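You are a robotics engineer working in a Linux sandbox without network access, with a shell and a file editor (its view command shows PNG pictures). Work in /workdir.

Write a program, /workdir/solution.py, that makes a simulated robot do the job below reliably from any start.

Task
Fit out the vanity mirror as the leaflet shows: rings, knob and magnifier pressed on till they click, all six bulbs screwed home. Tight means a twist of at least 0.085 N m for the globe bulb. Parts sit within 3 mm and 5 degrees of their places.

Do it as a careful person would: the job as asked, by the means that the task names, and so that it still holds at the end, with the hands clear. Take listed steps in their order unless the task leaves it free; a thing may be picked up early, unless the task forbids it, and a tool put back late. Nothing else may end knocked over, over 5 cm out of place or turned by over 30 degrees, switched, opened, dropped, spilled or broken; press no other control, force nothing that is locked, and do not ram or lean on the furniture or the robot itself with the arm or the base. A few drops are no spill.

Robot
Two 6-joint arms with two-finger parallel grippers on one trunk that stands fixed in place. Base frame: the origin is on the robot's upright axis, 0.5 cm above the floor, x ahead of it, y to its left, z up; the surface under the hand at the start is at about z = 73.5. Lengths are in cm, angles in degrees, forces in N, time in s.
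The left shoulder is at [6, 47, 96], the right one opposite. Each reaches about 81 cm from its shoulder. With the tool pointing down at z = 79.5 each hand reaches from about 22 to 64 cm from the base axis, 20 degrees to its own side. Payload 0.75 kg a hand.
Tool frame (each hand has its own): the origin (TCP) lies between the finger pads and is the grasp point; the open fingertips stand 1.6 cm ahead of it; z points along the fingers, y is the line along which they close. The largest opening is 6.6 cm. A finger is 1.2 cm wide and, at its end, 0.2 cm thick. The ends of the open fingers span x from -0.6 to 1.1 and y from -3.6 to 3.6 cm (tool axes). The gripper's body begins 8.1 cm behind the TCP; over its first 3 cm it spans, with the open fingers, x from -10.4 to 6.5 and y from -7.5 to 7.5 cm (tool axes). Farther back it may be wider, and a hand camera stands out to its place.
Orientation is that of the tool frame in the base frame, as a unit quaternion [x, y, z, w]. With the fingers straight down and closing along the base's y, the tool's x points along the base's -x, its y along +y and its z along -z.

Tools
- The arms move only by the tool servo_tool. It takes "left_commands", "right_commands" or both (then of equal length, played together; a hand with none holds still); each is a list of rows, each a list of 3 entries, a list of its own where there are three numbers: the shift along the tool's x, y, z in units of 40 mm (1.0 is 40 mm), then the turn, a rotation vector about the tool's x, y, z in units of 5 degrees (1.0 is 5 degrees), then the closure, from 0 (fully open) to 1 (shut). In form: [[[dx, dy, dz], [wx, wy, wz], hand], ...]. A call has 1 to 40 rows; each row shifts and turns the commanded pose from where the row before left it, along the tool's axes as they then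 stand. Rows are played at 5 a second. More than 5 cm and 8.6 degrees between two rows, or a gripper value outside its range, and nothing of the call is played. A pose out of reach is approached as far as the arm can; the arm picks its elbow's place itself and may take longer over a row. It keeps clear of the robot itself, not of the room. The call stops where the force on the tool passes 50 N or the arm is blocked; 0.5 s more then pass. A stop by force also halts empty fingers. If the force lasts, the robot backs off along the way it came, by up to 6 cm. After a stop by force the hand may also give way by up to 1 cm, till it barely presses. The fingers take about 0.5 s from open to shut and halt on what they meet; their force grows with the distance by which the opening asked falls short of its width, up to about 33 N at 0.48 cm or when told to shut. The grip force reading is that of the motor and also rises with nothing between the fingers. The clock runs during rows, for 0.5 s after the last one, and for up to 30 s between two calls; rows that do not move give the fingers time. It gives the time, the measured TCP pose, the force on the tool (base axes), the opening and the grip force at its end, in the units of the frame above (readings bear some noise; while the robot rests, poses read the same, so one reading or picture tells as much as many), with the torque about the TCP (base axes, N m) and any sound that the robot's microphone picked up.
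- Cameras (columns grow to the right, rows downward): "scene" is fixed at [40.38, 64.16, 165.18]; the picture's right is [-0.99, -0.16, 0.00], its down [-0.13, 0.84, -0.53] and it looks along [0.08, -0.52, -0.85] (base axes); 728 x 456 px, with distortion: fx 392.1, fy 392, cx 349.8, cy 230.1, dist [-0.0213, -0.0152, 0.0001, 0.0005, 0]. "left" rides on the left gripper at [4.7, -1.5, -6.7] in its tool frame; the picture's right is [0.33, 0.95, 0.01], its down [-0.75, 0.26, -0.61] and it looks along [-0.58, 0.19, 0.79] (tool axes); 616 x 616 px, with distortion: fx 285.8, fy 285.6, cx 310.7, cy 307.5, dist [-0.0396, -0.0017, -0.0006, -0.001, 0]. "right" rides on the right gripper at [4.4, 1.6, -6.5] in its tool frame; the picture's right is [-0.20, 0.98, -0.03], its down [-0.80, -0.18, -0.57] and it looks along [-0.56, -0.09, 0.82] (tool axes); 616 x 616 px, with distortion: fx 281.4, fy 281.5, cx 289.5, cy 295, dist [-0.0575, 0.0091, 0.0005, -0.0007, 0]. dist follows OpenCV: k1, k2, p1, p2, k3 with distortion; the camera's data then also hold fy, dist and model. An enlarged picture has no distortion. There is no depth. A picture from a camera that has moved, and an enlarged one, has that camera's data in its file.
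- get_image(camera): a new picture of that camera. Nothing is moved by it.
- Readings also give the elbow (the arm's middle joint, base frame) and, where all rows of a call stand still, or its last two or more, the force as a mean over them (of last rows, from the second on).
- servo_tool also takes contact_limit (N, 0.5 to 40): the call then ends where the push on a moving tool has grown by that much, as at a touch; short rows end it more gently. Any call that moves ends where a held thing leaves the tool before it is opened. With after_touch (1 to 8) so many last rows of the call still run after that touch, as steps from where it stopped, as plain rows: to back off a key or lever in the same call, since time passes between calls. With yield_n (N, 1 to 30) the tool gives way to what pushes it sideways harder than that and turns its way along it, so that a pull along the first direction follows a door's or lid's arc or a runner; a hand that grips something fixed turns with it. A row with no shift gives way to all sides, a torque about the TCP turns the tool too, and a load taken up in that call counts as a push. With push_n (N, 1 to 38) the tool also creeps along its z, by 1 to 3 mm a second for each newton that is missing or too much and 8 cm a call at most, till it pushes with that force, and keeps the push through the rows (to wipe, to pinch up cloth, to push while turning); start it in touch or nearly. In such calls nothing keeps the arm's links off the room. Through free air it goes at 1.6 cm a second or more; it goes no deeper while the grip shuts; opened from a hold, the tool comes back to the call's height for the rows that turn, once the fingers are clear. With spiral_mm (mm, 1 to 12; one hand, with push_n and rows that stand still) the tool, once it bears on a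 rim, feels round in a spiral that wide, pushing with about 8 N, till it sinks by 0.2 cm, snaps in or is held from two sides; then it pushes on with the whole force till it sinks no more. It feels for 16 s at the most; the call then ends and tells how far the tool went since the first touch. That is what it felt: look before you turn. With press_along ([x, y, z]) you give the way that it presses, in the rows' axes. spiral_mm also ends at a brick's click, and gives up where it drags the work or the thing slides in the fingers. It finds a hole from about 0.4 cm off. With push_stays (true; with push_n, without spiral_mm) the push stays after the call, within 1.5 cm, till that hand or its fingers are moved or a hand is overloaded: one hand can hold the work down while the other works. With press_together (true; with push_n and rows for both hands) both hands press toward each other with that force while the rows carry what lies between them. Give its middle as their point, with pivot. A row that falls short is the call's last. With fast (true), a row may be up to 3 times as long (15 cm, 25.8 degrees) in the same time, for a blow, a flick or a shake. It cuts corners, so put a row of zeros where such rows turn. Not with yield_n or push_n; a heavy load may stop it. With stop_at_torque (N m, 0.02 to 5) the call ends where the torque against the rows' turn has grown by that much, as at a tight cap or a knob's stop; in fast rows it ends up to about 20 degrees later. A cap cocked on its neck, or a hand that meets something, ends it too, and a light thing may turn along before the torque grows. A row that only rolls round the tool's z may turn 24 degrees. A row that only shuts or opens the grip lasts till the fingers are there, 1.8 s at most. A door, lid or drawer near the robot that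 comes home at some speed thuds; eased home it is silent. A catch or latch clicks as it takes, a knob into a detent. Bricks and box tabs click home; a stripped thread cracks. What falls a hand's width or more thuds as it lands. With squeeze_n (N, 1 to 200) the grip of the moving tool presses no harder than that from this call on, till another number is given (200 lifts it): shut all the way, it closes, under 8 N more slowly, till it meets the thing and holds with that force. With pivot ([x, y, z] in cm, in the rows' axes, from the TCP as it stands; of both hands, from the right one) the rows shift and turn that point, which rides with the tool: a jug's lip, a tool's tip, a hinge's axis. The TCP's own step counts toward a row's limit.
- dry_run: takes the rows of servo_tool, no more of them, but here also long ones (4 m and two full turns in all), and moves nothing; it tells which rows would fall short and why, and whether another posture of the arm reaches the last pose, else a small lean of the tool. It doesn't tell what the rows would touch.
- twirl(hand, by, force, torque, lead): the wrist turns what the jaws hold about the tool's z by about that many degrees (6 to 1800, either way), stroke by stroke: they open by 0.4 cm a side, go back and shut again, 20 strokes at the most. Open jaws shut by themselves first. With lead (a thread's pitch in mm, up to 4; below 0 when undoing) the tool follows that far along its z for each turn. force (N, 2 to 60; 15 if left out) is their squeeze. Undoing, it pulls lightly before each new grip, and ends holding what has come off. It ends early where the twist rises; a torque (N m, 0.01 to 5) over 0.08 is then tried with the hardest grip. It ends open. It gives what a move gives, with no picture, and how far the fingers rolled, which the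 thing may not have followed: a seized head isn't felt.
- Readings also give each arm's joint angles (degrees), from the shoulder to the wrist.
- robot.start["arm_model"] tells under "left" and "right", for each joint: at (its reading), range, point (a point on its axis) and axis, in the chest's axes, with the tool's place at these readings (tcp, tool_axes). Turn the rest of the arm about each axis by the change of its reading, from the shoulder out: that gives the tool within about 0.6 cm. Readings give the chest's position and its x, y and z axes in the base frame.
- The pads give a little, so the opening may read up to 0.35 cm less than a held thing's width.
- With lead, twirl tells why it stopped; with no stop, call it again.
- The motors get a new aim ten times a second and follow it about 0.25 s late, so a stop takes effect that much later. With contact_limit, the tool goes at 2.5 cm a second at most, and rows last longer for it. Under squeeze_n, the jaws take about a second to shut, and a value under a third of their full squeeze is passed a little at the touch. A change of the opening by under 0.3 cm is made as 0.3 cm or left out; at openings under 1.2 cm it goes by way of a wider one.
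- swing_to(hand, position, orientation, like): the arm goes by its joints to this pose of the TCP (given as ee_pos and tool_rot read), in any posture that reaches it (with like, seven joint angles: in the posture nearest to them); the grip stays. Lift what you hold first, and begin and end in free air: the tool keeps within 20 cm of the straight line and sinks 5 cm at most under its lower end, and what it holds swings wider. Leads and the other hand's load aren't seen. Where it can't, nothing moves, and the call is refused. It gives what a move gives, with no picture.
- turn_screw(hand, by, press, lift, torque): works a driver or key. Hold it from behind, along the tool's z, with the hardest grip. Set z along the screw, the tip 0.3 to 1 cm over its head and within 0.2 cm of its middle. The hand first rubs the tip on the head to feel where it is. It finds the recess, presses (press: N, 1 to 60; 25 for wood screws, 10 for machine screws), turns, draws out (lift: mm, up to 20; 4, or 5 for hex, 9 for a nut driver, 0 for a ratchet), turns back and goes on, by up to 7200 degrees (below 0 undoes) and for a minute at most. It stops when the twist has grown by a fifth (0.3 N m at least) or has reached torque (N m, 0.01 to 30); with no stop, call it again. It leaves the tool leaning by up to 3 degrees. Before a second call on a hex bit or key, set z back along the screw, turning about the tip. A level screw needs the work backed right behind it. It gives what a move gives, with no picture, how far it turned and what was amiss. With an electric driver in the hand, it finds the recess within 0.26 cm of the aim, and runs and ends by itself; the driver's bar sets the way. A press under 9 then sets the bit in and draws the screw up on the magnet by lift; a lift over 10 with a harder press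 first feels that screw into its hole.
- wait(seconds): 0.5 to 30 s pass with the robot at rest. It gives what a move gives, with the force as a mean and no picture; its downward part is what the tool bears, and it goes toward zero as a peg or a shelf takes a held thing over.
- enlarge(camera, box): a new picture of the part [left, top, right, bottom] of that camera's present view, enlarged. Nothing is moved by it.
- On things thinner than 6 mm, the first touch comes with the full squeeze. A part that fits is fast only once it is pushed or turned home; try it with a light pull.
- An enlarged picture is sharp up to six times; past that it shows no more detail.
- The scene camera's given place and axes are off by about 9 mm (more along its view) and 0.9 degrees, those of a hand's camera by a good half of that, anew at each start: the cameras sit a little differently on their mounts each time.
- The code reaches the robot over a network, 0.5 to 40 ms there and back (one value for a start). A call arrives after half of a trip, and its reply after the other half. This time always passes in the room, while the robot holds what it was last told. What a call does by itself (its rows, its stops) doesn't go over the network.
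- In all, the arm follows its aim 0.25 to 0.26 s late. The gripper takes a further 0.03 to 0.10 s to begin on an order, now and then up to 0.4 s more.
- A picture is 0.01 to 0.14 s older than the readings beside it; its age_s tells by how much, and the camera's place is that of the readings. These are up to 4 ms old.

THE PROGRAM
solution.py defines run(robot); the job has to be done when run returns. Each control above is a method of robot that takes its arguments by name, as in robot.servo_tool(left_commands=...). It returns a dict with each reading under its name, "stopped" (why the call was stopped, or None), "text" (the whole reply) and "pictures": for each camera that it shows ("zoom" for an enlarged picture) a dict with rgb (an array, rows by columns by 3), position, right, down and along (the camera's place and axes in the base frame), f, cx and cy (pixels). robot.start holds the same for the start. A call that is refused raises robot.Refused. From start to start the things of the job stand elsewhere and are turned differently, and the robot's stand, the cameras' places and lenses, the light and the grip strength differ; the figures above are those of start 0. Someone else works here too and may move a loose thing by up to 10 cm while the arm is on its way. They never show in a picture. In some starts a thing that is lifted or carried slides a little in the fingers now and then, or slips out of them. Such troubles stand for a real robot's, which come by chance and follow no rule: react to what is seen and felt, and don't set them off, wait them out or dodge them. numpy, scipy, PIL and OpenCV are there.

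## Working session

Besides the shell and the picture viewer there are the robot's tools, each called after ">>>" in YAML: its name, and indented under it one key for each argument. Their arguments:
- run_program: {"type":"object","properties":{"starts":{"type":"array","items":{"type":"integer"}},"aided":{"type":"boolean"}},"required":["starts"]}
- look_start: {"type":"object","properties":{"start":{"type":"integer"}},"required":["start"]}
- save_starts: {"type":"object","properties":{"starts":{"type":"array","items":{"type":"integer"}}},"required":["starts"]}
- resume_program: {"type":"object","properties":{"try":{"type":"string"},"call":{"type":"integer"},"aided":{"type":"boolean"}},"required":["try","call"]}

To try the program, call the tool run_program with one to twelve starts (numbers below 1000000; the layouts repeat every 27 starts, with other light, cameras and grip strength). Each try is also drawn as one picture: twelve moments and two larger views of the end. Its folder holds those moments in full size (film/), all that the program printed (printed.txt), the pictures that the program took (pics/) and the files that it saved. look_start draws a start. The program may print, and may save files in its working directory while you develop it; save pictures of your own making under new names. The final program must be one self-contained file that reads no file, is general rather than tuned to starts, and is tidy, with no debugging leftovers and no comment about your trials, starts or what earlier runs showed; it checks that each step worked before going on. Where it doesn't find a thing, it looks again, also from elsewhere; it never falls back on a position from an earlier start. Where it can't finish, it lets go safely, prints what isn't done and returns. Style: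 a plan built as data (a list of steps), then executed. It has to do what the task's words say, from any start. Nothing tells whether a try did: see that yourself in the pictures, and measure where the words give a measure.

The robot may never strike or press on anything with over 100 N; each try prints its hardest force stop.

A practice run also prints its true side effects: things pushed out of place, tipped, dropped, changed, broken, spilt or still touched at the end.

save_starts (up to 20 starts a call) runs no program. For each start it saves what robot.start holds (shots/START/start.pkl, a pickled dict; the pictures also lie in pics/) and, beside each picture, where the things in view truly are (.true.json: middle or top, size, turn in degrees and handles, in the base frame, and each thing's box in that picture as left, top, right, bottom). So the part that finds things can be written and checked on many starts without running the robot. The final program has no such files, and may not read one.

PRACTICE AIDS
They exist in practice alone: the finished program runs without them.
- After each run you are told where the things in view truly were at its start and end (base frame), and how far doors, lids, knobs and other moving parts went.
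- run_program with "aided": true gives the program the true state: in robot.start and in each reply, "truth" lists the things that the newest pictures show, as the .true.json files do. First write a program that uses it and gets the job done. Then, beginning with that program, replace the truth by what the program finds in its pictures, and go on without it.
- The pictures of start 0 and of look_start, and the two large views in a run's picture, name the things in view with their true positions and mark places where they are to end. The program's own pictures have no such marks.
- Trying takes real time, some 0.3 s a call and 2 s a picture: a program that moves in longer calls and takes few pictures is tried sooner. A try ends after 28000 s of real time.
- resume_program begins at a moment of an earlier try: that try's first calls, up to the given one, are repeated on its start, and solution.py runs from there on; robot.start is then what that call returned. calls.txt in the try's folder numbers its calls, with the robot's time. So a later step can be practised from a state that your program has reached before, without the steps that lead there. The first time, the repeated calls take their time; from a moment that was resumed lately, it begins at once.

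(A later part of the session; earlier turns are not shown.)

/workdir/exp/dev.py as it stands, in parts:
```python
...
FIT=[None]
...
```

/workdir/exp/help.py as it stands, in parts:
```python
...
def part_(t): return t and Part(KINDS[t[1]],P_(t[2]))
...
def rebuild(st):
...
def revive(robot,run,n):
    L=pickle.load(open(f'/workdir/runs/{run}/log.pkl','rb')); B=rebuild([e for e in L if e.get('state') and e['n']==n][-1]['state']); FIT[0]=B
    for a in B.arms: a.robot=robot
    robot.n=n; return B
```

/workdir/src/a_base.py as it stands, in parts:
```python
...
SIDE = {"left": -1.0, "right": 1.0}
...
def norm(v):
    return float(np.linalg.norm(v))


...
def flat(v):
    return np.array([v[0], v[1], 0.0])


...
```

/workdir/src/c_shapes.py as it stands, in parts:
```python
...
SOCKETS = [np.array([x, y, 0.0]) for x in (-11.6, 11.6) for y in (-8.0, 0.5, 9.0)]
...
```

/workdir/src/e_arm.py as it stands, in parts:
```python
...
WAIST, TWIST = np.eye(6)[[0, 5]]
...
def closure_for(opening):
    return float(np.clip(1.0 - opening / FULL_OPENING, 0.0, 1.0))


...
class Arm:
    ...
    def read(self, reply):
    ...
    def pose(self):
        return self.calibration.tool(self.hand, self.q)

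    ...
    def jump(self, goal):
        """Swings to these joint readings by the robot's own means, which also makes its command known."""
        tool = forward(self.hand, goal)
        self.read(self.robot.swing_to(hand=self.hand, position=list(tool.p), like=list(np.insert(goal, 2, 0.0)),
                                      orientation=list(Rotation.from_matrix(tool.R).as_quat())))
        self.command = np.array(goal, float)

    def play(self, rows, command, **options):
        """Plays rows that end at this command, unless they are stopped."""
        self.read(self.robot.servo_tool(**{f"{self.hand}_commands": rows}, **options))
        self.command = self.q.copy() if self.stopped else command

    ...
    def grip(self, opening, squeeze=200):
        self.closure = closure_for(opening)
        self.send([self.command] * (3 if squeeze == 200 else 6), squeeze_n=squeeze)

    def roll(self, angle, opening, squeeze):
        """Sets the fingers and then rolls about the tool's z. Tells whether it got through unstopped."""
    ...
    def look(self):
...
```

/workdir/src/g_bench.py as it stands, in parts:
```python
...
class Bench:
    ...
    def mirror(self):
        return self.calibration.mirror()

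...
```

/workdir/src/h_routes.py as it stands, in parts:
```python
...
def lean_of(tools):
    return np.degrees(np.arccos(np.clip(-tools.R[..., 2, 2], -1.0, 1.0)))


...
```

```bash
cd /workdir; cat src/e_arm.py; cat exp/e19.py; cat exp/help.py; cat build.sh; cat exp/dev.py
```

```text
# ---------------------------------------------------------------- arms

LOWEST = np.array([-170.0, -100.0, 25.0, -160.0, 10.0, -171.0])
HIGHEST = np.array([170.0, 70.0, 150.0, 160.0, 121.0, 171.0])
EASY_MARGINS, SPARE_MARGINS = np.array([[10.0, 3.0, 12.0, 30.0, 25.0, 12.0], [4.0, 4.0, 13.0, 10.0, 7.0, 8.0]])
TUCKED, FOLDED, HOME, STRETCHED = np.array([[0.0, -15.0, 120.0, 0.0, 100.0, 0.0], [0.0, -15.0, 120.0, 0.0, 77.0, 0.0],
                                            [0.0, 2.0, 103.0, 0.0, 75.0, 0.0], [0.0, 35.0, 54.0, 0.0, 91.0, 0.0]])
WAIST, TWIST = np.eye(6)[[0, 5]]


def refined(hand, q, tool, turn_spread):
    """Joint readings made finer by a reading of the tool's pose."""
    weights = 1.0 / np.square([0.01] * 3 + [turn_spread] * 3)
    slopes, stiffness = jacobian(hand, q), np.eye(6) / 0.04 ** 2
    pull = slopes.T * weights
    return q + np.linalg.solve(pull @ slopes + stiffness, pull @ forward(hand, q).step_to(tool))


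def closure_for(opening):
    return float(np.clip(1.0 - opening / FULL_OPENING, 0.0, 1.0))


def camera_pose(picture):
    left, _, right = np.linalg.svd(np.array([picture["right"], picture["down"], picture["along"]], float).T)
    return Pose(left @ right, np.array(picture["position"], float))


class Arm:
    """One arm, led along paths of joint angles. A soft joint trails its command by its friction, so each
    joint's command leads it by as much as it was last found to need in that direction."""

    STIFFNESS = np.array([4.0, 4.5, 4.0, 2.0, 2.5, 0.3])
    USUAL_LEADS = np.array([[0.15, -0.2, 0.0, 0.2, 0.2, 0.1], [-0.15, -2.2, -0.65, -0.2, -0.35, -0.1]])
    NEGLIGIBLE = np.array([0.015, 0.015, 0.025, 0.05, 0.05, 0.1])

    def __init__(self, robot, hand, calibration):
        self.robot, self.hand, self.calibration = robot, hand, calibration
        self.closure, self.clicked, self.palette, self.load, self.shunned = 0.0, False, None, None, []
        self.read(robot.start)
        self.q = np.delete(robot.start["arm_model"][hand]["at"], 2).astype(float)
        self.command, self.way, self.leads = self.q.copy(), -np.ones(6), self.USUAL_LEADS.copy()
        self.given_mount = forward(hand, self.q).inverse() @ camera_pose(robot.start["pictures"][hand])
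        self.mount = self.given_mount

    def read(self, reply):
        def reading(name):
            return np.array(reply[f"{self.hand}_{name}"], float)

        tool = Pose(Rotation.from_quat(reading("tool_rot")).as_matrix(), reading("ee_pos"))
        self.q = refined(self.hand, np.delete(reading("joint angles"), 2), tool, 0.05)
        self.force = reading("mean force" if f"{self.hand}_mean force" in reply else "wrist_force")
        self.torque, self.opening = reading("torque"), float(reading("grip_width"))
        self.stopped = reply.get("stopped")
        self.listen(reply)

    def listen(self, reply):
        self.clicked |= any(sound in str(reply.get("heard")) for sound in ("snap", "click"))

    @property
    def pose(self):
        return self.calibration.tool(self.hand, self.q)

    @property
    def at_home(self):
        return bool(np.abs(self.q - HOME).max() < 6.0)

    def carried(self):
        """The load, which is kept in the tool's frame, as it stands in the room."""
        return self.load and replace(self.load, pose=self.pose @ self.load.pose)

    def strain(self, poses):
        """How near the arm is at each of these true tool poses to its limits, or to a posture in which something
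        went wrong; infinite beyond the limits."""
        q = self.calibration.joints(self.hand, poses)
        room = np.minimum(q - LOWEST, HIGHEST - q)
        cost = 3.0 * np.sum(ramp(room, EASY_MARGINS, 0.0) ** 2, axis=-1) + (q[..., 3] / 110.0) ** 2
        for posture in self.shunned:
            cost += 4.0 * ramp(np.linalg.norm(q - posture, axis=-1), 70.0, 0.0)
        return np.where(np.all(room >= 0.0, axis=-1), cost, np.inf)

    def joints(self, pose):
        """The joint readings for a true tool pose."""
        q = self.calibration.joints(self.hand, pose)
        if not np.all((q > LOWEST - SPARE_MARGINS) & (q < HIGHEST + SPARE_MARGINS)):
            raise Trouble(f"the {self.hand} arm cannot reach that far")
        return q

    def jump(self, goal):
        """Swings to these joint readings by the robot's own means, which also makes its command known."""
        tool = forward(self.hand, goal)
        self.read(self.robot.swing_to(hand=self.hand, position=list(tool.p), like=list(np.insert(goal, 2, 0.0)),
                                      orientation=list(Rotation.from_matrix(tool.R).as_quat())))
        self.command = np.array(goal, float)

    def play(self, rows, command, **options):
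        """Plays rows that end at this command, unless they are stopped."""
        self.read(self.robot.servo_tool(**{f"{self.hand}_commands": rows}, **options))
        self.command = self.q.copy() if self.stopped else command

    def send(self, commands, **options):
        """Plays commanded joint angles, one row for each; a step too long for a row is split."""
        rows, ends, before = [], [], self.command
        for command in commands:
            step = forward(self.hand, before).step_to(forward(self.hand, command))
            pieces = int(max(norm(step[:3]) / 4.5, norm(step[3:]) / 7.8)) + 1
            for end in segment(before, command, pieces + 1)[1:]:
                shift = forward(self.hand, before).inverse() @ forward(self.hand, end)
                rows.append([list(shift.p / 4.0), list(turn_of(shift.R) / 5.0), self.closure])
                ends.append(end)
                before = end
        for first in range(0, len(rows), 40):
            self.play(rows[first:first + 40], ends[first:first + 40][-1], **options)
            if self.stopped:
                return False
        return True

    def lead(self):
        return np.where(self.way > 0.0, self.leads[0], self.leads[1])

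    def follow(self, path, free=True, **options):
        """Moves through these joint readings and tells whether it got through unstopped. In free air it
        learns the leads."""
        start, reached, command, commands = self.q, self.q, self.command, []
        for q in path:
            moving = (np.abs(q - reached) > self.NEGLIGIBLE) | (self.way * (q - reached) > 0.0) & (reached != start)
            self.way = np.where(moving, np.sign(q - reached), self.way)
            reached = np.where(moving, q, reached)
            command = np.where(moving, reached + self.lead(), command)
            commands.append(command)
        if not self.send(commands, **options):
            return False
        if free:
            slid = self.way * (self.q - start) > 0.3
            self.leads += slid * (self.command - self.q - self.lead()) * np.where(self.way == [[1.0], [-1.0]], 0.6, 0.2)
        return True

    def move(self, path):
        """Follows a path through free air."""
        if not self.follow(path):
            raise Trouble(f"the {self.hand} arm was stopped: {self.stopped}")

    def arc(self, start, goal):
        """The joint readings along the even way between two postures."""
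        length = norm(forward(self.hand, goal).p - forward(self.hand, start).p)
        return list(segment(start, goal, int(max(length / 3.2, np.abs(goal - start).max() / 6.0)) + 2)[1:])

    def swing(self, goal):
        self.move(self.arc(self.q, goal) + [goal])

    def line(self, goal, pace):
        """The joint readings along the straight way to a pose, easing out at the end."""
        start = self.pose
        step = start.step_to(goal)
        count = int(max(norm(step[:3]) / pace, norm(step[3:]) / 5.0)) + 1
        shares = np.r_[np.arange(1, count) / count, 1.0 - 0.5 / count, 1.0 - 0.2 / count, 1.0, 1.0]
        return [self.joints(start.nudged(share * step)) for share in shares]

    def glide(self, goal, pace=1.5):
        self.move(self.line(goal, pace))

    def centre(self, position):
        """Brings the open hand back to a position if it has sprung aside or up, or sagged far."""
        for _ in range(3):
            off = self.pose.p - position
            if norm(flat(off)) > 0.35 or not -0.8 < off[2] < 0.4:
                self.follow(self.line(Pose(self.pose.R, position), 1.0))

    def raised(self, pose, by):
        """The pose lifted by as much of this as the arm can."""
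        lifts = np.linspace(0.0, by, 12)
        return pose.shifted(Z * max([0.0] + [h for h in lifts if np.isfinite(self.strain(pose.shifted(Z * h)))]))

    def rise(self, by):
        self.glide(self.raised(self.pose, by), 2.0)

    def back_off(self, by):
        """Rises from a touch."""
        self.follow(self.line(self.raised(self.pose, by), 1.5), free=False)

    def grip(self, opening, squeeze=200):
        self.closure = closure_for(opening)
        self.send([self.command] * (3 if squeeze == 200 else 6), squeeze_n=squeeze)

    def roll(self, angle, opening, squeeze):
        """Sets the fingers and then rolls about the tool's z. Tells whether it got through unstopped."""
        count, waits = int(abs(angle) / 22.0) + 1, 5 * (closure_for(opening) != self.closure)
        self.closure = closure_for(opening)
        steps = [0.0] * waits + [angle / count] * count + [0.0]
        self.play([[[0.0, 0.0, 0.0], [0.0, 0.0, step / 5.0], self.closure] for step in steps],
                  self.command + TWIST * SIDE[self.hand] * angle, squeeze_n=squeeze)
        return not self.stopped

    def feel_round(self):
        """Bears down and feels round in a spiral till what the fingers hold sinks into place."""
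        rows = [[[0.0, 0.0, 0.0], [0.0, 0.0, 0.0], self.closure]] * 3
        self.play(rows, self.command, push_n=8, spiral_mm=3, press_along=list(-self.pose.R[2]))
        if not self.stopped:
            self.jump(self.q)

    def bear_down(self, point, force):
        """The change of the command that adds this force at a point which rests on something."""
        _, points, axes = links(self.hand, self.q)
        return np.cross(axes, point - points) @ force / 100.0 / self.STIFFNESS

    def look(self):
        reply = self.robot.get_image(camera=self.hand)
        self.listen(reply)
        picture = reply["pictures"][self.hand]
        self.q = refined(self.hand, self.q, camera_pose(picture) @ self.given_mount.inverse(), 0.02)
        view = HandView(picture, self)
        view.place()
        return view

    def find_mount(self, views):
        """Learns from the open fingers' outline how the camera truly sits on the hand."""
        view, tool = copy.copy(views[0]), upright(np.zeros(3))
        view.image = np.max([other.image for other in views], axis=0)
        view.pose, view.covered = self.given_mount, np.zeros_like(view.covered)
        start = best_shift(view, open_fingers, tool, view.pose.R.T[:2], 1.3, 3.0, np.arange(-1.8, 1.9, 0.3))
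        fit = fit_pose(view, open_fingers, tool, spread([0.6] * 3, [0.3] * 3), (12, 8, 5, 3, 2), start)
        self.mount = fit.pose.inverse() @ self.given_mount
        return fit.support


class HandView(View):
    """A picture from a hand's camera, which can be placed anew when more is known of the arm."""

    def __init__(self, picture, arm):
        super().__init__(picture)
        self.arm, self.q, self.opening = arm, arm.q, arm.opening

    def place(self):
        tool = self.arm.calibration.tool(self.arm.hand, self.q)
        self.pose = tool @ self.arm.mount
        self.covered[:] = 0
        cover_fingers(self, tool, self.opening)
def main(robot):
    f=revive(robot,'038_start345',437); robot.n=442
    for a in f.arms: a.read(robot.start); a.clicked=False
    a=f.arms[1]; a.closure=closure_for(6.2); seat=f.mirror(SOCKETS[3])
    def rep(tag):
        a.look(); print(tag,a.pose.p-seat,a.opening,[(t['centre'],t['yaw'],t['tilt']) for t in robot.truth if 'bulb' in t['name'] and norm(flat(t['centre']-seat))<6])
    rep('open'); a.roll(0.,0.,4.5); rep('shut')
    for k in (5,10,20,50): a.roll(k,0.,4.5); rep(k)
def P_(t): return t and Pose(t[1],t[2])
KINDS={k.name:k for k,_ in PARTS}
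def part_(t): return t and Part(KINDS[t[1]],P_(t[2]))
def seat_(s): return next(x for x in SOCKETS+[THIN_PEG,THICK_PEG] if np.allclose(x,s))
def rebuild(st):
    B=Fitter.__new__(Fitter); B.calibration=Calibration(); B.calibration.state=st['cal'].copy(); B.calibration.covariance=st['cov'].astype(float); B.arms=[]
    for t in st['arms']:
        a=Arm.__new__(Arm); a.calibration=B.calibration; a.hand,a.q,a.command,a.load,a.mount,a.opening,a.force,a.leads=t[1],t[2],t[3],part_(t[4]),P_(t[5]),t[6],t[7],t[8]; a.given_mount=P_(t[10])
        a.way,a.closure=t[11:13] if len(t)>11 else (-np.ones(6),0.); a.clicked=False; a.stopped=None; a.shunned=[]; B.missed=[]; B.setbacks=0
        a.palette=Palette.__new__(Palette); a.palette.table,a.palette.white=t[9] or (None,None); B.arms.append(a)
    B.loose=[part_(t) for t in st['loose'] or []]; B.plan=[Step(KINDS[t[1]],seat_(t[2]),t[3],t[4]) for t in st['plan'] or []]; B.rack=P_(st['rack']); B.leaflet=P_(st['leaflet'])
    if st.get('on_table') is None: B.on_table=np.zeros(CHART_SIZE,np.uint8); paint(B.on_table,np.transpose(combinations((30,80),(-52,52))),1)
    elif st['on_table'] is not False: B.on_table=np.unpackbits(st['on_table'])[:CHART_SIZE[0]*CHART_SIZE[1]].reshape(CHART_SIZE)
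    return B
def revive(robot,run,n):
    L=pickle.load(open(f'/workdir/runs/{run}/log.pkl','rb')); B=rebuild([e for e in L if e.get('state') and e['n']==n][-1]['state']); FIT[0]=B
    for a in B.arms: a.robot=robot
    robot.n=n; return B
#!/bin/bash
# build.sh        -> final solution.py ; build.sh e5 -> dev experiment
cd /workdir
if [ -z "$1" ]; then cat src/*.py > solution.py; else cat src/*.py exp/dev.py exp/help.py exp/$1.py > solution.py; fi
python -m py_compile solution.py && wc -l solution.py


import pickle, time, traceback, sys
np.set_printoptions(precision=2,suppress=True,linewidth=200)
LOG=[]; SPY=[None]
class Spy:
    def __init__(s,robot): s.robot=robot; s.start=robot.start; s.Refused=robot.Refused; s.n=0; s.t=0; s.truth=robot.start.get('truth'); LOG.append(dict(call='start',r=robot.start)); SPY[0]=s
    def __getattr__(s,name):
        def f(**kw):
            r=getattr(s.robot,name)(**kw); s.n+=1; s.last=r; s.t=r.get('t',s.t)
            if r.get('truth'): s.truth=r['truth']
            q=dict(r)
            if name in('get_image','enlarge'): q['pictures']={k:{**v,'rgb':cv2.imencode('.webp',np.asarray(v['rgb'],np.uint8),[cv2.IMWRITE_WEBP_QUALITY,92])[1]} for k,v in q['pictures'].items()}
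            else: q.pop('truth',None); q.pop('text',None)
            LOG.append(dict(call=name,n=s.n,kw=kw,r=q)); return r
        return f
def note(tag,**kw): LOG.append(dict(call='note',tag=tag,n=SPY[0].n,t=SPY[0].t,**kw))
def plain(x):
    if isinstance(x,Pose): return ('Pose',x.R.copy(),x.p.copy())
    if isinstance(x,Fit): return ('Fit',plain(x.pose),x.support,x.matches)
    if isinstance(x,Part): return ('Part',x.kind.name,plain(x.pose))
    if isinstance(x,Step): return ('Step',x.kind.name,x.seat.copy(),x.placed,x.done)
    if isinstance(x,Move): return ('Move',x.cost,x.arm.hand,plain(x.part),plain(x.hold),plain(x.relay))
    if isinstance(x,Arm): return ('Arm',x.hand,x.q.copy(),x.command.copy(),plain(x.load),plain(x.mount),x.opening,x.force.copy(),x.leads.copy(),x.palette and (x.palette.table,x.palette.white),plain(x.given_mount),x.way.copy(),x.closure)
    if isinstance(x,(list,tuple)): return [plain(y) for y in x] if len(x)<20 else None
    if isinstance(x,np.ndarray): return x.copy() if x.size<50 else None
    return x if isinstance(x,(int,float,str,bool,np.floating,np.bool_)) else None
FIT=[None]
def state():
    f=FIT[0]; return dict(cal=f.calibration.state.copy(),cov=f.calibration.covariance.astype(np.float32),arms=plain(f.arms),loose=plain(f.loose),plan=plain(f.plan),on_table=f.on_table is not None and np.packbits(f.on_table),rack=plain(f.rack),leaflet=plain(f.leaflet))
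def trace(owner,name,full=False):
    old=owner[name] if isinstance(owner,dict) else getattr(owner,name); static=not isinstance(owner,dict) and isinstance(owner.__dict__.get(name),staticmethod)
    def new(*a,**k):
        if isinstance(a[0],Bench): FIT[0]=a[0]
        note('>'+name,args=plain(a),state=state() if full else None)
        try: r=old(*a,**k)
        except Exception as e: note('!'+name,error=str(e)); raise
        note('<'+name,args=plain(a),result=plain(r),state=state() if full else None); return r
    if isinstance(owner,dict): owner[name]=new
    else: setattr(owner,name,staticmethod(new) if static else new)
for name in('pick','locate','measure_load','lay_down','put_on','press','screw','bulb_height','carry_out','recover','sight_mirror'): trace(Fitter,name,True)
for name in('travel','tighten','screwing_pose','release'): trace(Fitter,name)
for name in('follow_mirror','take_stock'): trace(Bench,name,True)
for name in('line','follow','feel_round'): trace(Arm,name)
trace(Router,'best_move'); trace(globals(),'fit_pose')
final_run=run
def run(robot):
    t0=time.process_time()
    try: (main if 'main' in globals() else final_run)(Spy(robot))
    except Exception: traceback.print_exc(file=sys.stdout)
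    print('calls',SPY[0].n,'pics',sum(e['call'] in('get_image','enlarge') for e in LOG),'t',round(SPY[0].t),'cpu',round(time.process_time()-t0))
    pickle.dump(LOG,open('log.pkl','wb'))
```

```bash
cd /workdir; cat tmp/cl.py; cat tmp/tt.py; python tmp/cl.py 038_start345 418 446; cat runs/039_start345/printed.txt
```

```text
NOSHOW=1
exec(open('/workdir/tmp/an.py').read())
# calls: cl.py RUN lo hi
G=Log(sys.argv[1]); lo,hi=map(int,sys.argv[2:4])
for n in range(lo,hi+1):
    e=G.calls[n]; r=e['r']; kw=e['kw']
    if e['call'] in('get_image','enlarge'):
        m=[t for t in r.get('truth') or [] if t['name']=='vanity mirror']; print(n,'pic',m and (m[0]['centre'],m[0]['yaw'])); continue
    h=kw.get('hand') or ('left' if 'left_commands' in kw else 'right'); rows=kw.get(h+'_commands',[])
    st=next(x['state'] for x in G.L[::-1] if x.get('state') and x['n']<=n); B=G.bench(st); a=[x for x in B.arms if x.hand==h][0]; a.read(r); P=a.pose
    print(n,e['call'][:5],h[0],len(rows),f"roll {5*sum(x[1][2] for x in rows):.0f}",'at',B.mirror.inverse()(P.p),'F',a.force.round(),f'Tz {-a.torque@P.R[:,2]:.2f} w {a.opening:.2f} g {r[h+"_grip_force"]:.0f}',r.get('heard') or '',(r.get('stopped') or '')[:60])
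NOSHOW=1
exec(open('/workdir/tmp/an.py').read())
# tt.py RUN name x y r lo hi : truth of things near a place
G=Log(sys.argv[1]); name=sys.argv[2]; x,y,r=map(float,sys.argv[3:6]); lo,hi=map(int,sys.argv[6:8]); last=None
for n in range(lo,hi+1):
    T=[{k:v for k,v in t.items() if k not in('name','box','boxes')} for t in G.calls[n]['r'].get('truth') or [] if name in t['name'] and math.hypot(t['centre'][0]-x,t['centre'][1]-y)<r]
    if T and str(T)!=last: print(n,T); last=str(T)
418 servo r 29 roll 93 at [ 12.18 -14.74  13.32] F [ 4.  2. -2.] Tz 0.08 w 3.65 g 12  
419 swing r 0 roll 0 at [ 12.17 -14.74  13.34] F [ 3.  2. -3.] Tz 0.03 w 3.65 g 12  
420 servo r 4 roll -0 at [ 12.28 -14.6   13.37] F [10.  3. -2.] Tz 0.01 w 3.65 g 12  
421 pic ([50.7, -2.1, 75.8], -8.0)
422 servo r 6 roll 1 at [11.55 -8.02 12.52] F [-12.  -5.  -0.] Tz -0.04 w 3.65 g 12  
423 servo r 6 roll 0 at [11.48 -7.94  8.69] F [3. 0. 3.] Tz -0.00 w 3.65 g 12  
424 pic ([50.7, -2.1, 75.8], -8.0)
425 servo r 6 roll -0 at [11.38 -7.99  5.93] F [2. 2. 2.] Tz 0.03 w 3.65 g 12  
426 servo r 4 roll 0 at [11.43 -8.    5.71] F [-8. -5.  3.] Tz -0.05 w 3.65 g 11  
427 pic ([50.7, -2.1, 75.8], -8.0)
428 servo r 3 roll 0 at [11.4  -8.03  5.35] F [-7. -3.  2.] Tz 0.04 w 5.15 g 0  
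429 servo r 7 roll -1 at [ 11.76 -10.63   8.99] F [12.  5. -3.] Tz 0.02 w 5.15 g 0  
430 servo r 6 roll -0 at [ 11.7  -10.7   14.04] F [-0. -1. -4.] Tz 0.01 w 5.15 g 0  
431 servo r 19 roll 73 at [10.78 -8.58 13.67] F [-8. -6. -2.] Tz -0.00 w 5.15 g 0  
432 swing r 0 roll 0 at [10.78 -8.58 13.67] F [-9. -6. -2.] Tz -0.02 w 5.15 g 0  
433 servo r 4 roll -0 at [11.03 -8.53 12.56] F [14.  9.  0.] Tz 0.01 w 5.15 g 0  
434 pic ([50.7, -2.1, 75.8], -8.0)
435 servo r 3 roll 0 at [11.07 -8.6  12.56] F [11.  7. -0.] Tz 0.03 w 6.60 g 0  
436 servo r 5 roll -0 at [10.76 -8.71 10.53] F [12.  8. -0.] Tz -0.05 w 6.60 g 0  
437 pic ([50.7, -2.1, 75.8], -8.0)
438 servo r 3 roll 0 at [10.74 -8.65 10.49] F [11.  7. -0.] Tz 0.03 w 6.20 g 0  
439 servo r 9 roll -0 at [11.79 -7.78  5.89] F [-12.  -8.   2.] Tz -0.03 w 6.20 g 0  
440 servo r 6 roll 0 at [11.79 -7.78  5.89] F [-11.  -7.   1.] Tz -0.00 w 6.20 g 0  
441 servo r 4 roll 0 at [11.69 -8.08  4.96] F [13. 10. -1.] Tz -0.07 w 6.20 g 0  
442 servo r 3 roll -44 at [11.64 -8.12  4.98] F [ 0.  2. -3.] Tz 0.01 w 6.20 g 0  
443 servo r 10 roll 88 at [12.1  -8.64  5.2 ] F [ 8.  4. -0.] Tz 0.03 w 3.42 g 3  
444 servo r 6 roll 0 at [11.88 -8.4   5.19] F [ 4.  2. -2.] Tz 0.03 w 6.22 g 0  
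445 servo r 4 roll 0 at [11.58 -7.97  5.28] F [-10.  -8.   1.] Tz 0.05 w 6.22 g 0  
446 servo r 5 roll -88 at [11.58 -7.77  5.49] F [-10.  -6.   0.] Tz 0.03 w 6.22 g 0  
open [-0.   -0.14  4.98] 6.2 [([61.1, -11.7, 80.5], 178.0, 0)]
shut [ 0.06 -0.18  5.02] 3.5 [([61.1, -11.7, 80.5], 178.0, 1)]
5 [ 0.07 -0.19  5.02] 3.5 [([61.1, -11.7, 80.5], 173.0, 1)]
10 [ 0.11 -0.25  5.07] 3.48 [([61.2, -11.7, 80.5], 164.0, 3)]
20 [ 0.18 -0.35  5.04] 3.42 [([61.3, -11.8, 80.6], 146.0, 6)]
50 [ 0.06 -0.33  5.  ] 3.4 [([61.1, -12.0, 80.6], 98.0, 7)]
calls 453 pics 6 t 700 cpu 1
```

```bash
cd /workdir; cat src/c_shapes.py | sed -n 1,148p; grep -n "^BULB\|^RING\|^KNOB\|^MAGN" -A3 src/f_search.py
```

```text
# ---------------------------------------------------------------- shapes

FULL_OPENING, TIP_AHEAD = 6.6, 1.6

# The mirror's frame lies in the middle of its top face; the pegs are on the side of negative y.
PLATE_HALF, PLATE_HEIGHT, PLATE_ROUNDING = (15.0, 13.5), 2.6, 0.4
SOCKETS = [np.array([x, y, 0.0]) for x in (-11.6, 11.6) for y in (-8.0, 0.5, 9.0)]
SOCKET_RADIUS, SOCKET_HEIGHT = 1.0, 1.6
THICK_PEG, THIN_PEG, PEG_HEIGHT = np.array([-3.5, -10.0, 0.0]), np.array([4.0, -10.0, 0.0]), 1.0
SOCKET_BODY = lathe((SOCKET_RADIUS, 0.0), (SOCKET_RADIUS, SOCKET_HEIGHT))
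PLATE_TOP = np.transpose(combinations((-PLATE_HALF[0], PLATE_HALF[0]), (-PLATE_HALF[1], PLATE_HALF[1]), (0.0,)))
GLASS_CORNERS = np.array([[-8.3, -6.4, 0.0], [8.3, -6.4, 0.0], [8.3, 12.2, 0.0], [-8.3, 12.2, 0.0]])


def finger_corners(sign, opening):
    """The two corners of a fingertip, and the way their edges run for each cm toward the wrist."""
    face = sign * opening / 2.0
    near, far = np.array([0.945, face + sign * 0.02, TIP_AHEAD]), np.array([-0.095, face, TIP_AHEAD])
    return near, far, np.array([0.192, sign * 0.46, -1.0]), np.array([-0.341, sign * 0.09, -1.0])


def open_fingers(view, tool):
    contours = []
    for sign in (-1.0, 1.0):
        near, far, near_edge, far_edge = finger_corners(sign, FULL_OPENING)
        inside = np.array([0.0, sign * 3.9, 0.5])
        for points in (segment(near + 0.35 * near_edge, near + 2.6 * near_edge, 14),
                       segment(far + 0.35 * far_edge, far + 3.1 * far_edge, 14),
                       segment(0.65 * near + 0.35 * far, 0.12 * near + 0.88 * far, 6)):
            contours += curve(view, tool, points, points - inside, GREY)
    return contours


def cover_fingers(view, tool, opening):
    for sign in (-1.0, 1.0):
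        near, far, near_edge, far_edge = finger_corners(sign, opening)
        back = np.linspace(0.0, 9.0, 10)[:, None]
        view.cover(tool(np.r_[near + back * near_edge, far + back * far_edge]))
        knuckle = [[x, near[1] + sign * y, z] for x, y, z in
                   ((1.8, 0.3, -2.0), (1.9, 2.6, -2.0), (1.0, 4.2, -2.2), (2.4, 0.3, -6.0), (2.4, 4.0, -6.0),
                    (-2.5, 4.5, -6.0), (-2.5, 0.8, -6.0))]
        view.cover(tool(knuckle))


def plate_contours(view, pose):
    """The plate's rounded rim and the edges of its glass."""
    eye = pose.inverse()(view.pose.p)
    contours = []
    for axis, other in ((0, 1), (1, 0)):
        for sign in (-1.0, 1.0):
            outward, along = sign * np.eye(3)[axis], np.eye(3)[other]
            facing = eye @ outward > PLATE_HALF[axis]
            height = 0.6 - PLATE_HEIGHT if facing else -PLATE_ROUNDING
            core = outward * (PLATE_HALF[axis] - PLATE_ROUNDING) + Z * height
            grazing = unit(np.cross(along, eye - core))
            grazing *= np.sign(grazing @ outward)
            reach = along * (PLATE_HALF[other] - 1.0)
            points = segment(core - reach, core + reach, 64) + PLATE_ROUNDING * grazing
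            contours += curve(view, pose, points, grazing, -RED, 0.2 if facing else 0.7)
    for start, end in zip(GLASS_CORNERS, np.roll(GLASS_CORNERS, -1, axis=0)):
        points = segment(start, end, 46)[1:-1]
        contours += curve(view, pose, points, np.cross(unit(end - start), Z), ANY_CHANGE, 0.5)
    return contours


# The frame of a ring, the knob or the magnifier lies in the middle of its under side.
RING_BODY = lathe((1.9, 0.0), (1.9, 1.0), (1.6, 1.3))
KNOB_BODY = lathe((1.3, 0.0), (1.3, 1.65), (1.15, 1.8))
MAGNIFIER_BODY = lathe((2.7, 0.0), (2.7, 1.38), (2.58, 1.5))


def ring_contours(view, pose):
    """The edges of a ring's top; its wall mirrors the table."""
    return (outline(view, pose, lathe((1.9, 1.0), (1.6, 1.3)), ANY_CHANGE) + rim(view, pose, 1.03, 1.3, ANY_CHANGE)
            + rim(view, pose, 1.6, 1.3, ANY_CHANGE, 0.5, facing=0.0))


def raised_ring_contours(view, pose):
    whole = outline(view, pose, RING_BODY, ANY_CHANGE)
    if pose.inverse()(view.pose.p)[2] < 2.0:
        return whole + rim(view, pose, 1.9, 1.0, ANY_CHANGE, facing=0.3) + rim(view, pose, 1.9, 0.0, ANY_CHANGE, facing=0.3)
    return ring_contours(view, pose) + [c.only(c.points[:, 2] < 0.9) for c in whole]


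def knob_contours(view, pose):
    return outline(view, pose, KNOB_BODY, GREEN) + rim(view, pose, 1.15, 1.8, ANY_CHANGE, 0.2, facing=0.3)


def magnifier_contours(view, pose):
    wall = [c.only(c.points[:, 2] < 1.3) for c in outline(view, pose, MAGNIFIER_BODY, GREEN)]
    top = [c.only(c.points[:, 2] >= 1.3) for c in outline(view, pose, MAGNIFIER_BODY, ANY_CHANGE, 0.5)]
    return wall + top + rim(view, pose, 2.46, 1.5, ANY_CHANGE)


# A bulb's frame lies in the middle of its globe, with the thread along negative z.
GLOBE_RADIUS, BULB_TIP = 1.99, np.array([0.0, 0.0, -4.5])
NECK, THREAD = lathe((1.12, -1.65), (0.85, -2.6)), lathe((0.67, -2.6), (0.67, -4.1), (0.3, -4.5))
GLOBE = lathe(*((GLOBE_RADIUS * math.cos(a), GLOBE_RADIUS * math.sin(a)) for a in np.linspace(-1.3, 1.3, 7)), count=24)


def globe_contours(view, pose, channel=ANY_CHANGE):
    eye = pose.inverse()(view.pose.p)
    share = min(GLOBE_RADIUS / norm(eye), 0.9)
    points = GLOBE_RADIUS * circle(math.sqrt(1.0 - share ** 2), share, 48) @ turn_between(Z, eye).T
    points = np.r_[points[-1:], points, points[:1]]
    return [c.only(c.points[:, 2] > -1.45) for c in curve(view, pose, points, points, channel)]


def base_contours(view, pose):
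    """The outlines of a bulb's neck and thread, where the bulb itself doesn't hide them."""
    eye = pose.inverse()(view.pose.p)

    def beside_globe(points):
        rays = points - eye
        return np.linalg.norm(np.cross(rays, eye), axis=1) > (GLOBE_RADIUS + 0.1) * np.linalg.norm(rays, axis=1)

    contours = [c.only(beside_globe(c.points) & (c.points[:, 2] < -1.7) & (np.maximum(c.points[:, 2], eye[2]) > -2.59))
                for c in outline(view, pose, NECK, ANY_CHANGE)]
    return contours + [c.only(beside_globe(c.points) & (c.points[:, 2] < -3.0))
                       for c in outline(view, pose, THREAD, ANY_CHANGE, 0.3)]


def bulb_contours(view, pose):
    return globe_contours(view, pose) + base_contours(view, pose)


def finger_points(opening):
    """Points on the fingers' outside."""
    return np.array([[x, sign * (opening / 2.0 + y), TIP_AHEAD - back]
                     for back in (0.0, 0.8, 1.7, 2.8, 4.2, 5.8, 7.5) for sign in (-1.0, 1.0)
                     for x in (max(-0.1 - 0.34 * back, -2.5), 0.95 + 0.19 * back)
                     for y in (0.0, min(0.2 + 0.46 * back, 3.6))])


def box_points(*spans):
    """Points on the outside of a box, about 2.5 cm apart."""
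    points = np.transpose(combinations(*(np.linspace(low, high, round((high - low) / 2.5) + 1) for low, high in spans)))
    return points[np.any((points == points.min(0)) | (points == points.max(0)), axis=1)]


# The gripper's rail, its bracket, its linkage, the camera and the wrist.
GRIPPER_BODY = np.concatenate([box_points((-2.8, 2.8), (-7.8, 7.8), (-9.5, -6.8)),
                               box_points((-10.7, -5.0), (-3.4, 3.4), (-12.5, -7.8)),
                               box_points((4.5, 6.8), (-6.0, 6.0), (-11.0, -7.8)),
                               box_points((3.6, 5.8), (-2.6, 2.6), (-7.8, -6.0)),
                               np.transpose(combinations((-3.8, 0.0, 3.8), (-3.8, 0.0, 3.8), (-15.0, -19.0, -23.5)))])
174:MAGNIFIER = Kind("magnifier", 2.7, 1.5, MAGNIFIER_BODY, magnifier_contours, wall_probes, (black, glassy), 0.11,
175-                 0.0, 1.0, 0.1, 200)
176:KNOB = Kind("knob", 1.3, 1.8, KNOB_BODY, knob_contours, disc_probes, (dusky, dusky), 0.33, 0.0, 1.0, 0.1, 200)
177:RING = Kind("ring", 1.9, 1.3, RING_BODY, ring_contours, ring_probes, (gleaming, shaded), 0.33, 0.0, 1.6, 0.1, 200)
178:BULB = Kind("bulb", GLOBE_RADIUS, 2.0, GLOBE, bulb_contours, globe_probes, (whitish, whitish), 0.33, 2.0, 6.1, 5.45, 14)
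179-PARTS = ((MAGNIFIER, 1), (KNOB, 1), (RING, len(SOCKETS)), (BULB, len(SOCKETS)))
180-LYING_TILT, SCREWED_HOME, THREAD_PITCH = 78.0, 4.58, 0.282
181-
```

```bash
cd /workdir; cat > exp/e20.py <<'E'
def main(robot):
    f=revive(robot,'038_start345',437); robot.n=442
    for a in f.arms: a.read(robot.start); a.clicked=False
    a=f.arms[1]; a.closure=closure_for(6.2); seat=f.mirror(SOCKETS[3])
    def rep(tag):
        a.look(); print(tag,a.pose.p-seat,a.opening,a.force,[(t['centre'],t['yaw'],t['tilt']) for t in robot.truth if 'bulb' in t['name'] and norm(flat(t['centre']-seat))<6], robot.last.get('heard'))
    def shift(dz,**kw):
        d=a.pose.R.T@(Z*dz)
        a.play([[list(d/4),[0,0,0],a.closure]]+[[[0,0,0],[0,0,0],a.closure]]*2,a.command,**kw)
    rep('open'); a.roll(0.,0.,4.5); rep('shut')
    for k in range(4): shift(-0.15); rep('down')
    for k in (5,10,20,50): a.roll(k,0.,4.5); rep(k)
    a.grip(6.2,4.5); rep('open')
E
./build.sh e20
```

```text
2149 solution.py
```

>>> resume_program:
  try: "038_start345"
  call: 442
  aided: true

```text
start 345: the program ran to its end; ended at 706 s after 21 calls; force stops 0; side effects: none; picture: runs/040_start345/film.png
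truly, at the start (base frame, cm): vanity mirror middle [50.9, -2.1, 75.8], turned -8.0 degrees; trim ring middle [30.8, -22.7, 74.4], turned 22.0 degrees; trim ring middle [45.2, -36.7, 74.4], turned 76.0 degrees; trim ring middle [61.4, -27.3, 74.4], turned 29.0 degrees; trim ring middle [51.5, -42.6, 74.4], turned 95.0 degrees; trim ring middle [67.7, -35.6, 74.4], turned -56.0 degrees; trim ring middle [34.8, -39.8, 74.4], turned 6.0 degrees; globe bulb middle [63.2, 31.6, 75.4], turned 69.0 degrees; globe bulb middle [35.5, 32.6, 75.4], turned -23.0 degrees; globe bulb middle [64.7, 20.1, 75.4], turned 53.0 degrees; globe bulb middle [58.9, 16.8, 75.4], turned -85.0 degrees; globe bulb middle [56.4, 40.2, 75.3], turned -87.0 degrees; globe bulb middle [32.1, 20.4, 75.3], turned 92.0 degrees; dimmer knob middle [40.1, -27.8, 74.6], turned -58.0 degrees; magnifying mirror middle [55.3, -26.7, 74.5], turned 105.0 degrees; bulb rack middle [49.0, 25.8, 74.8], turned -96.0 degrees
truly, at the end (base frame, cm): vanity mirror middle [51.0, -1.4, 75.8], turned -6.0 degrees; trim ring middle [62.6, -2.1, 77.0], turned -99.0 degrees; trim ring middle [38.6, -8.2, 77.0], turned 121.0 degrees; trim ring middle [61.7, -10.5, 77.0], turned 46.0 degrees; globe bulb middle [63.2, 31.6, 75.4], turned 69.0 degrees; globe bulb middle [35.5, 32.6, 75.4], turned -23.0 degrees; globe bulb middle [64.7, 20.1, 75.4], turned 53.0 degrees; globe bulb middle [58.9, 16.8, 75.4], turned -85.0 degrees; globe bulb middle [56.4, 40.2, 75.3], turned -87.0 degrees; globe bulb middle [69.0, -4.3, 75.4], turned -36.0 degrees; dimmer knob middle [54.0, -11.8, 77.2], turned 110.0 degrees; magnifying mirror middle [46.5, -11.0, 77.1], turned -163.0 degrees; leaflet middle [80.2, -4.2, 87.0], turned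 -94.0 degrees; bulb rack middle [49.0, 25.8, 74.8], turned -96.0 degrees
open [-0.   -0.14  4.98] 6.2 [-0.5 -0.1 -3.3] [([61.1, -11.7, 80.5], 178.0, 0)] None
shut [ 0.06 -0.18  5.02] 3.5 [ 6.98  5.2  -1.34] [([61.1, -11.7, 80.5], 178.0, 1)] None
down [ 0.07 -0.17  5.01] 3.5 [11.1   8.62  0.04] [([61.1, -11.7, 80.5], 178.0, 1)] None
down [ 0.08 -0.16  5.01] 3.48 [11.77  8.23 -0.01] [([61.1, -11.7, 80.5], 178.0, 1)] None
down [ 0.09 -0.15  5.  ] 3.48 [11.55  8.13 -0.06] [([61.1, -11.7, 80.5], 178.0, 1)] None
down [ 0.1  -0.14  5.  ] 3.48 [10.96  7.82 -0.03] [([61.1, -11.7, 80.5], 178.0, 1)] None
5 [ 0.13 -0.17  5.  ] 3.48 [1.8 2.1 0. ] [([61.1, -11.7, 80.5], 174.0, 2)] None
10 [ 0.2  -0.23  5.1 ] 3.45 [-3.8 -3.1 -0.4] [([61.2, -11.7, 80.6], 164.0, 4)] None
20 [ 0.28 -0.34  5.15] 3.45 [6.4 5.  0.2] [([61.3, -11.9, 80.6], 147.0, 6)] None
50 [ 0.46 -0.57  5.11] 3.42 [11.4  6.9  0.5] [([61.5, -12.1, 80.7], 101.0, 17)] None
open [ 0.29 -0.34  5.1 ] 6.22 [-1.29 -1.14 -1.75] [] None
calls 463 pics 11 t 706 cpu 1
```

```bash
cd /workdir; cat > exp/e20.py <<'E'
def main(robot):
    f=revive(robot,'038_start345',437); robot.n=442
    for a in f.arms: a.read(robot.start); a.clicked=False
    a=f.arms[1]; a.closure=closure_for(6.2); seat=f.mirror(SOCKETS[3])
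    print('lean',lean_of(a.pose))
    def rep(tag):
        h=robot.last.get('heard') if hasattr(robot,'last') and not callable(robot.last) else None
        a.look(); print(tag,a.pose.p-seat,a.opening,a.force,[(t['centre'],t['yaw'],t['tilt']) for t in robot.truth if 'bulb' in t['name'] and norm(flat(t['centre']-seat))<6], h)
    def shift(dz,**kw):
        d=a.pose.R.T@(Z*dz)
        a.play([[list(d/4),[0,0,0],a.closure]]+[[[0,0,0],[0,0,0],a.closure]]*2,a.command,**kw)
    rep('open'); a.roll(0.,0.,4.5); rep('shut')
    for k in range(5): shift(-0.4); rep('down')
    for k in (5,10,20,50): a.roll(k,0.,4.5); rep(k)
    a.grip(6.2,4.5); rep('open')
E
./build.sh e20
```

```text
2151 solution.py
```

>>> resume_program:
  try: "038_start345"
  call: 442
  aided: true

```text
start 345: the program ran to its end; ended at 709 s after 23 calls; force stops 0; side effects: none; picture: runs/041_start345/film.png
truly, at the start (base frame, cm): vanity mirror middle [50.9, -2.1, 75.8], turned -8.0 degrees; trim ring middle [30.8, -22.7, 74.4], turned 22.0 degrees; trim ring middle [45.2, -36.7, 74.4], turned 76.0 degrees; trim ring middle [61.4, -27.3, 74.4], turned 29.0 degrees; trim ring middle [51.5, -42.6, 74.4], turned 95.0 degrees; trim ring middle [67.7, -35.6, 74.4], turned -56.0 degrees; trim ring middle [34.8, -39.8, 74.4], turned 6.0 degrees; globe bulb middle [63.2, 31.6, 75.4], turned 69.0 degrees; globe bulb middle [35.5, 32.6, 75.4], turned -23.0 degrees; globe bulb middle [64.7, 20.1, 75.4], turned 53.0 degrees; globe bulb middle [58.9, 16.8, 75.4], turned -85.0 degrees; globe bulb middle [56.4, 40.2, 75.3], turned -87.0 degrees; globe bulb middle [32.1, 20.4, 75.3], turned 92.0 degrees; dimmer knob middle [40.1, -27.8, 74.6], turned -58.0 degrees; magnifying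 mirror middle [55.3, -26.7, 74.5], turned 105.0 degrees; bulb rack middle [49.0, 25.8, 74.8], turned -96.0 degrees
truly, at the end (base frame, cm): vanity mirror middle [50.7, -2.1, 75.8], turned -8.0 degrees; trim ring middle [62.2, -3.3, 77.0], turned -101.0 degrees; trim ring middle [38.1, -8.4, 77.0], turned 119.0 degrees; trim ring middle [61.0, -11.7, 77.0], turned 44.0 degrees; trim ring middle [39.3, 0.0, 77.0], turned -69.0 degrees; globe bulb middle [63.2, 31.6, 75.4], turned 69.0 degrees; globe bulb middle [35.5, 32.6, 75.4], turned -23.0 degrees; globe bulb middle [64.7, 20.1, 75.4], turned 53.0 degrees; globe bulb middle [58.9, 16.8, 75.4], turned -85.0 degrees; globe bulb middle [56.4, 40.2, 75.3], turned -87.0 degrees; globe bulb middle [61.0, -11.7, 80.5], turned 98.0 degrees; dimmer knob middle [53.2, -12.6, 77.2], turned 108.0 degrees; magnifying mirror middle [45.8, -11.5, 77.1], turned -166.0 degrees; leaflet middle [80.2, -4.2, 87.0], turned -94.0 degrees; bulb rack middle [49.0, 25.8, 74.8], turned -96.0 degrees
lean 20.57219451962664
open [-0.   -0.14  4.98] 6.2 [-0.5 -0.1 -3.3] [([61.1, -11.7, 80.5], 178.0, 0)] None
shut [ 0.06 -0.18  5.02] 3.5 [ 6.95  5.17 -1.35] [([61.1, -11.7, 80.5], 178.0, 1)] None
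down [ 0.14 -0.1   5.01] 3.45 [11.09  8.    0.  ] [([61.1, -11.7, 80.5], 179.0, 2)] None
down [ 0.2  -0.07  4.95] 3.45 [11.76  8.16  0.81] [([61.1, -11.6, 80.5], 179.0, 3)] None
down [ 0.22 -0.07  4.82] 3.42 [9.79 7.   0.87] [([61.1, -11.6, 80.5], -180.0, 2)] None
down [ 0.27 -0.12  4.77] 3.4 [2.38 2.21 0.58] [([61.2, -11.7, 80.5], -180.0, 2)] None
down [ 0.3  -0.09  4.8 ] 3.4 [1.02 1.68 0.52] [([61.2, -11.7, 80.5], -180.0, 3)] None
5 [ 0.4  -0.09  4.83] 3.4 [-8.7 -6.3 -0.5] [([61.3, -11.7, 80.6], 176.0, 5)] None
10 [ 0.51 -0.23  4.84] 3.4 [-5.8 -3.   0. ] [([61.4, -11.8, 80.6], 166.0, 7)] None
20 [ 0.54 -0.18  4.83] 3.4 [5.4 4.2 0.5] [([61.4, -11.8, 80.6], 146.0, 7)] None
50 [ 0.5  -0.27  4.8 ] 3.35 [-3.6 -2.6 -0.8] [([61.2, -12.0, 80.6], 99.0, 7)] None
open [ 0.58 -0.22  4.84] 6.15 [4.98 3.5  0.34] [([61.0, -11.7, 80.5], 98.0, 0)] None
calls 465 pics 12 t 709 cpu 1
```

```bash
cd /workdir; cat >> exp/help.py <<'E'
def revive_at(robot,run,n):
    """state at any call n: last full state, last follow, then rolls and grips"""
    L=pickle.load(open(f'/workdir/runs/{run}/log.pkl','rb')); B=rebuild([e for e in L if e.get('state') and e['n']<=n][-1]['state']); FIT[0]=B
    for a in B.arms:
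        a.robot=robot; k=[e for e in L if e.get('tag')=='<follow' and e['n']<=n and e['args'][0][1]==a.hand][-1]; t=k['args'][0]
        a.command,a.leads,a.way,a.closure,a.load=t[3],t[8],t[11],t[12],part_(t[4])
        for e in L:
            rows=e.get('kw',{}).get(a.hand+'_commands')
            if rows and k['n']<e['n']<=n: a.command=a.command+TWIST*SIDE[a.hand]*5*sum(r[1][2] for r in rows); a.closure=rows[-1][2]
        a.read(robot.start) if a.hand+'_ee_pos' in robot.start else None; a.clicked=False
    robot.n=n; return B
E
cat > exp/e20.py <<'E'
def main(robot):
    f=revive_at(robot,'038_start345',442)
    a=f.arms[1]; seat=f.mirror(SOCKETS[3])
    def rep(tag):
        t=robot.t
        a.look(); print(tag,t,a.pose.p-seat,a.opening,a.command-a.q,[(t['centre'],t['yaw'],t.get('tilt')) for t in robot.truth if 'vanity' in t['name'] or 'bulb' in t['name'] and norm(flat(t['centre']-seat))<6])
    rep('open')
    for k in range(5):
        a.grip(0.,4.5); rep('shut')
        a.jump(a.command+TWIST*SIDE[a.hand]*88); rep('on')
        a.grip(6.2,4.5)
        a.jump(a.command-TWIST*SIDE[a.hand]*88); rep('back')
E
./build.sh e20
```

```text
2159 solution.py
```

>>> resume_program:
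  try: "038_start345"
  call: 442
  aided: true

```text
start 345: the program ran to its end; ended at 740 s after 36 calls; force stops 0; side effects: none; picture: runs/042_start345/film.png
truly, at the start (base frame, cm): vanity mirror middle [50.9, -2.1, 75.8], turned -8.0 degrees; trim ring middle [30.8, -22.7, 74.4], turned 22.0 degrees; trim ring middle [45.2, -36.7, 74.4], turned 76.0 degrees; trim ring middle [61.4, -27.3, 74.4], turned 29.0 degrees; trim ring middle [51.5, -42.6, 74.4], turned 95.0 degrees; trim ring middle [67.7, -35.6, 74.4], turned -56.0 degrees; trim ring middle [34.8, -39.8, 74.4], turned 6.0 degrees; globe bulb middle [63.2, 31.6, 75.4], turned 69.0 degrees; globe bulb middle [35.5, 32.6, 75.4], turned -23.0 degrees; globe bulb middle [64.7, 20.1, 75.4], turned 53.0 degrees; globe bulb middle [58.9, 16.8, 75.4], turned -85.0 degrees; globe bulb middle [56.4, 40.2, 75.3], turned -87.0 degrees; globe bulb middle [32.1, 20.4, 75.3], turned 92.0 degrees; dimmer knob middle [40.1, -27.8, 74.6], turned -58.0 degrees; magnifying mirror middle [55.3, -26.7, 74.5], turned 105.0 degrees; bulb rack middle [49.0, 25.8, 74.8], turned -96.0 degrees
truly, at the end (base frame, cm): vanity mirror middle [50.7, -2.1, 75.8], turned -8.0 degrees; trim ring middle [62.2, -3.3, 77.0], turned -101.0 degrees; trim ring middle [38.1, -8.4, 77.0], turned 119.0 degrees; trim ring middle [61.0, -11.7, 77.0], turned 44.0 degrees; trim ring middle [63.4, 5.1, 77.0], turned 62.0 degrees; trim ring middle [39.3, 0.0, 77.0], turned -69.0 degrees; globe bulb middle [63.2, 31.6, 75.4], turned 69.0 degrees; globe bulb middle [35.5, 32.6, 75.4], turned -23.0 degrees; globe bulb middle [64.7, 20.1, 75.4], turned 53.0 degrees; globe bulb middle [58.9, 16.8, 75.4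], turned -85.0 degrees; globe bulb middle [56.4, 40.2, 75.3], turned -87.0 degrees; globe bulb middle [67.2, -13.9, 75.2], turned 106.0 degrees; dimmer knob middle [53.2, -12.6, 77.2], turned 108.0 degrees; magnifying mirror middle [45.8, -11.5, 77.1], turned -166.0 degrees; leaflet middle [80.2, -4.2, 87.0], turned -94.0 degrees; bulb rack middle [49.0, 25.8, 74.8], turned -96.0 degrees
open 0 [-0.   -0.14  4.98] 6.2 [-0.1  -3.2  -0.01  0.21 -0.37 -0.  ] [([50.7, -2.1, 75.8], -8.0, 0), ([61.1, -11.7, 80.5], 178.0, 0)]
shut 694.4 [ 0.06 -0.18  5.02] 3.5 [ 0.02 -3.13 -0.1  -0.05 -0.21  0.21] [([50.7, -2.1, 75.8], -8.0, 0), ([61.1, -11.7, 80.5], 178.0, 1)]
on 697.0 [ 0.1  -0.4   4.85] 3.42 [ 0.16 -3.39  0.18 -0.2  -0.74  0.23] [([50.7, -2.1, 75.8], -8.0, 0), ([61.4, -11.6, 80.8], 97.0, 37)]
back 700.9 [ 0.11 -0.26  5.02] 6.22 [ 0.06 -3.09 -0.18  0.15 -0.13 -0.36] [([50.7, -2.1, 75.8], -8.0, 0), ([61.7, -10.8, 79.2], 133.0, 64)]
shut 704.5 [ 0.06 -0.24  5.03] 3.73 [ 0.04 -2.87 -0.61  0.06  0.16 -0.03] [([50.7, -2.1, 75.8], -8.0, 0), ([62.1, -10.8, 79.0], 127.0, 51)]
on 707.2 [ 0.49 -0.46  5.92] 3.25 [ 0.34 -2.43  0.09 -0.05 -0.45  0.31] [([50.7, -2.1, 75.8], -8.0, 0), ([62.4, -11.6, 79.1], 78.0, 57)]
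back 711.0 [ 0.24 -0.25  5.71] 6.15 [ 0.1  -2.42 -0.28  0.18 -0.19 -0.09] [([50.7, -2.1, 75.8], -8.0, 0), ([62.2, -11.7, 79.2], 80.0, 65)]
shut 714.8 [ 0.32 -0.21  5.9 ] 3.42 [ 0.08 -2.28 -0.28  0.31 -0.01 -0.19] [([50.7, -2.1, 75.8], -8.0, 0), ([62.9, -12.1, 79.0], 68.0, 49)]
on 717.0 [ 0.2  -0.18  5.77] 3.4 [ 0.03 -2.54  0.08 -0.16 -0.63  0.45] [([50.7, -2.1, 75.8], -8.0, 0), ([62.4, -12.0, 79.0], -49.0, 49)]
back 720.8 [ 0.18 -0.19  5.53] 6.2 [ 0.02 -2.56 -0.36  0.23 -0.04 -0.43] [([50.7, -2.1, 75.8], -8.0, 0), ([62.0, -12.3, 79.2], -81.0, 64)]
shut 724.9 [ 0.35 -0.32  5.82] 3.15 [ 0.18 -2.39 -0.19  0.26 -0.14 -0.03] [([50.7, -2.1, 75.8], -8.0, 0), ([62.9, -12.1, 79.0], -48.0, 48)]
on 726.0 [ 0.24 -0.16  5.42] 2.2 [-0.01 -5.08  4.82  0.33 -4.37 81.41] [([50.7, -2.1, 75.8], -8.0, 0)]
back 728.9 [ 0.06 -0.2   5.04] 6.17 [ 0.03 -3.17  0.04  0.   -0.39  0.07] [([50.7, -2.1, 75.8], -8.0, 0)]
shut 734.3 [ 0.07 -0.32  5.09] 0.0 [ 0.01 -2.95 -0.27  0.42 -0.33 -0.15] [([50.7, -2.1, 75.8], -8.0, 0)]
on 736.2 [ 0.12 -0.24  5.04] 0.0 [ 0.02 -2.95 -0.44 -0.07  0.03  0.07] [([50.7, -2.1, 75.8], -8.0, 0)]
back 740.3 [-0.01 -0.25  5.06] 6.2 [-0.   -2.97 -0.28  0.12 -0.39 -0.14] [([50.7, -2.1, 75.8], -8.0, 0)]
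calls 478 pics 16 t 740 cpu 1
```

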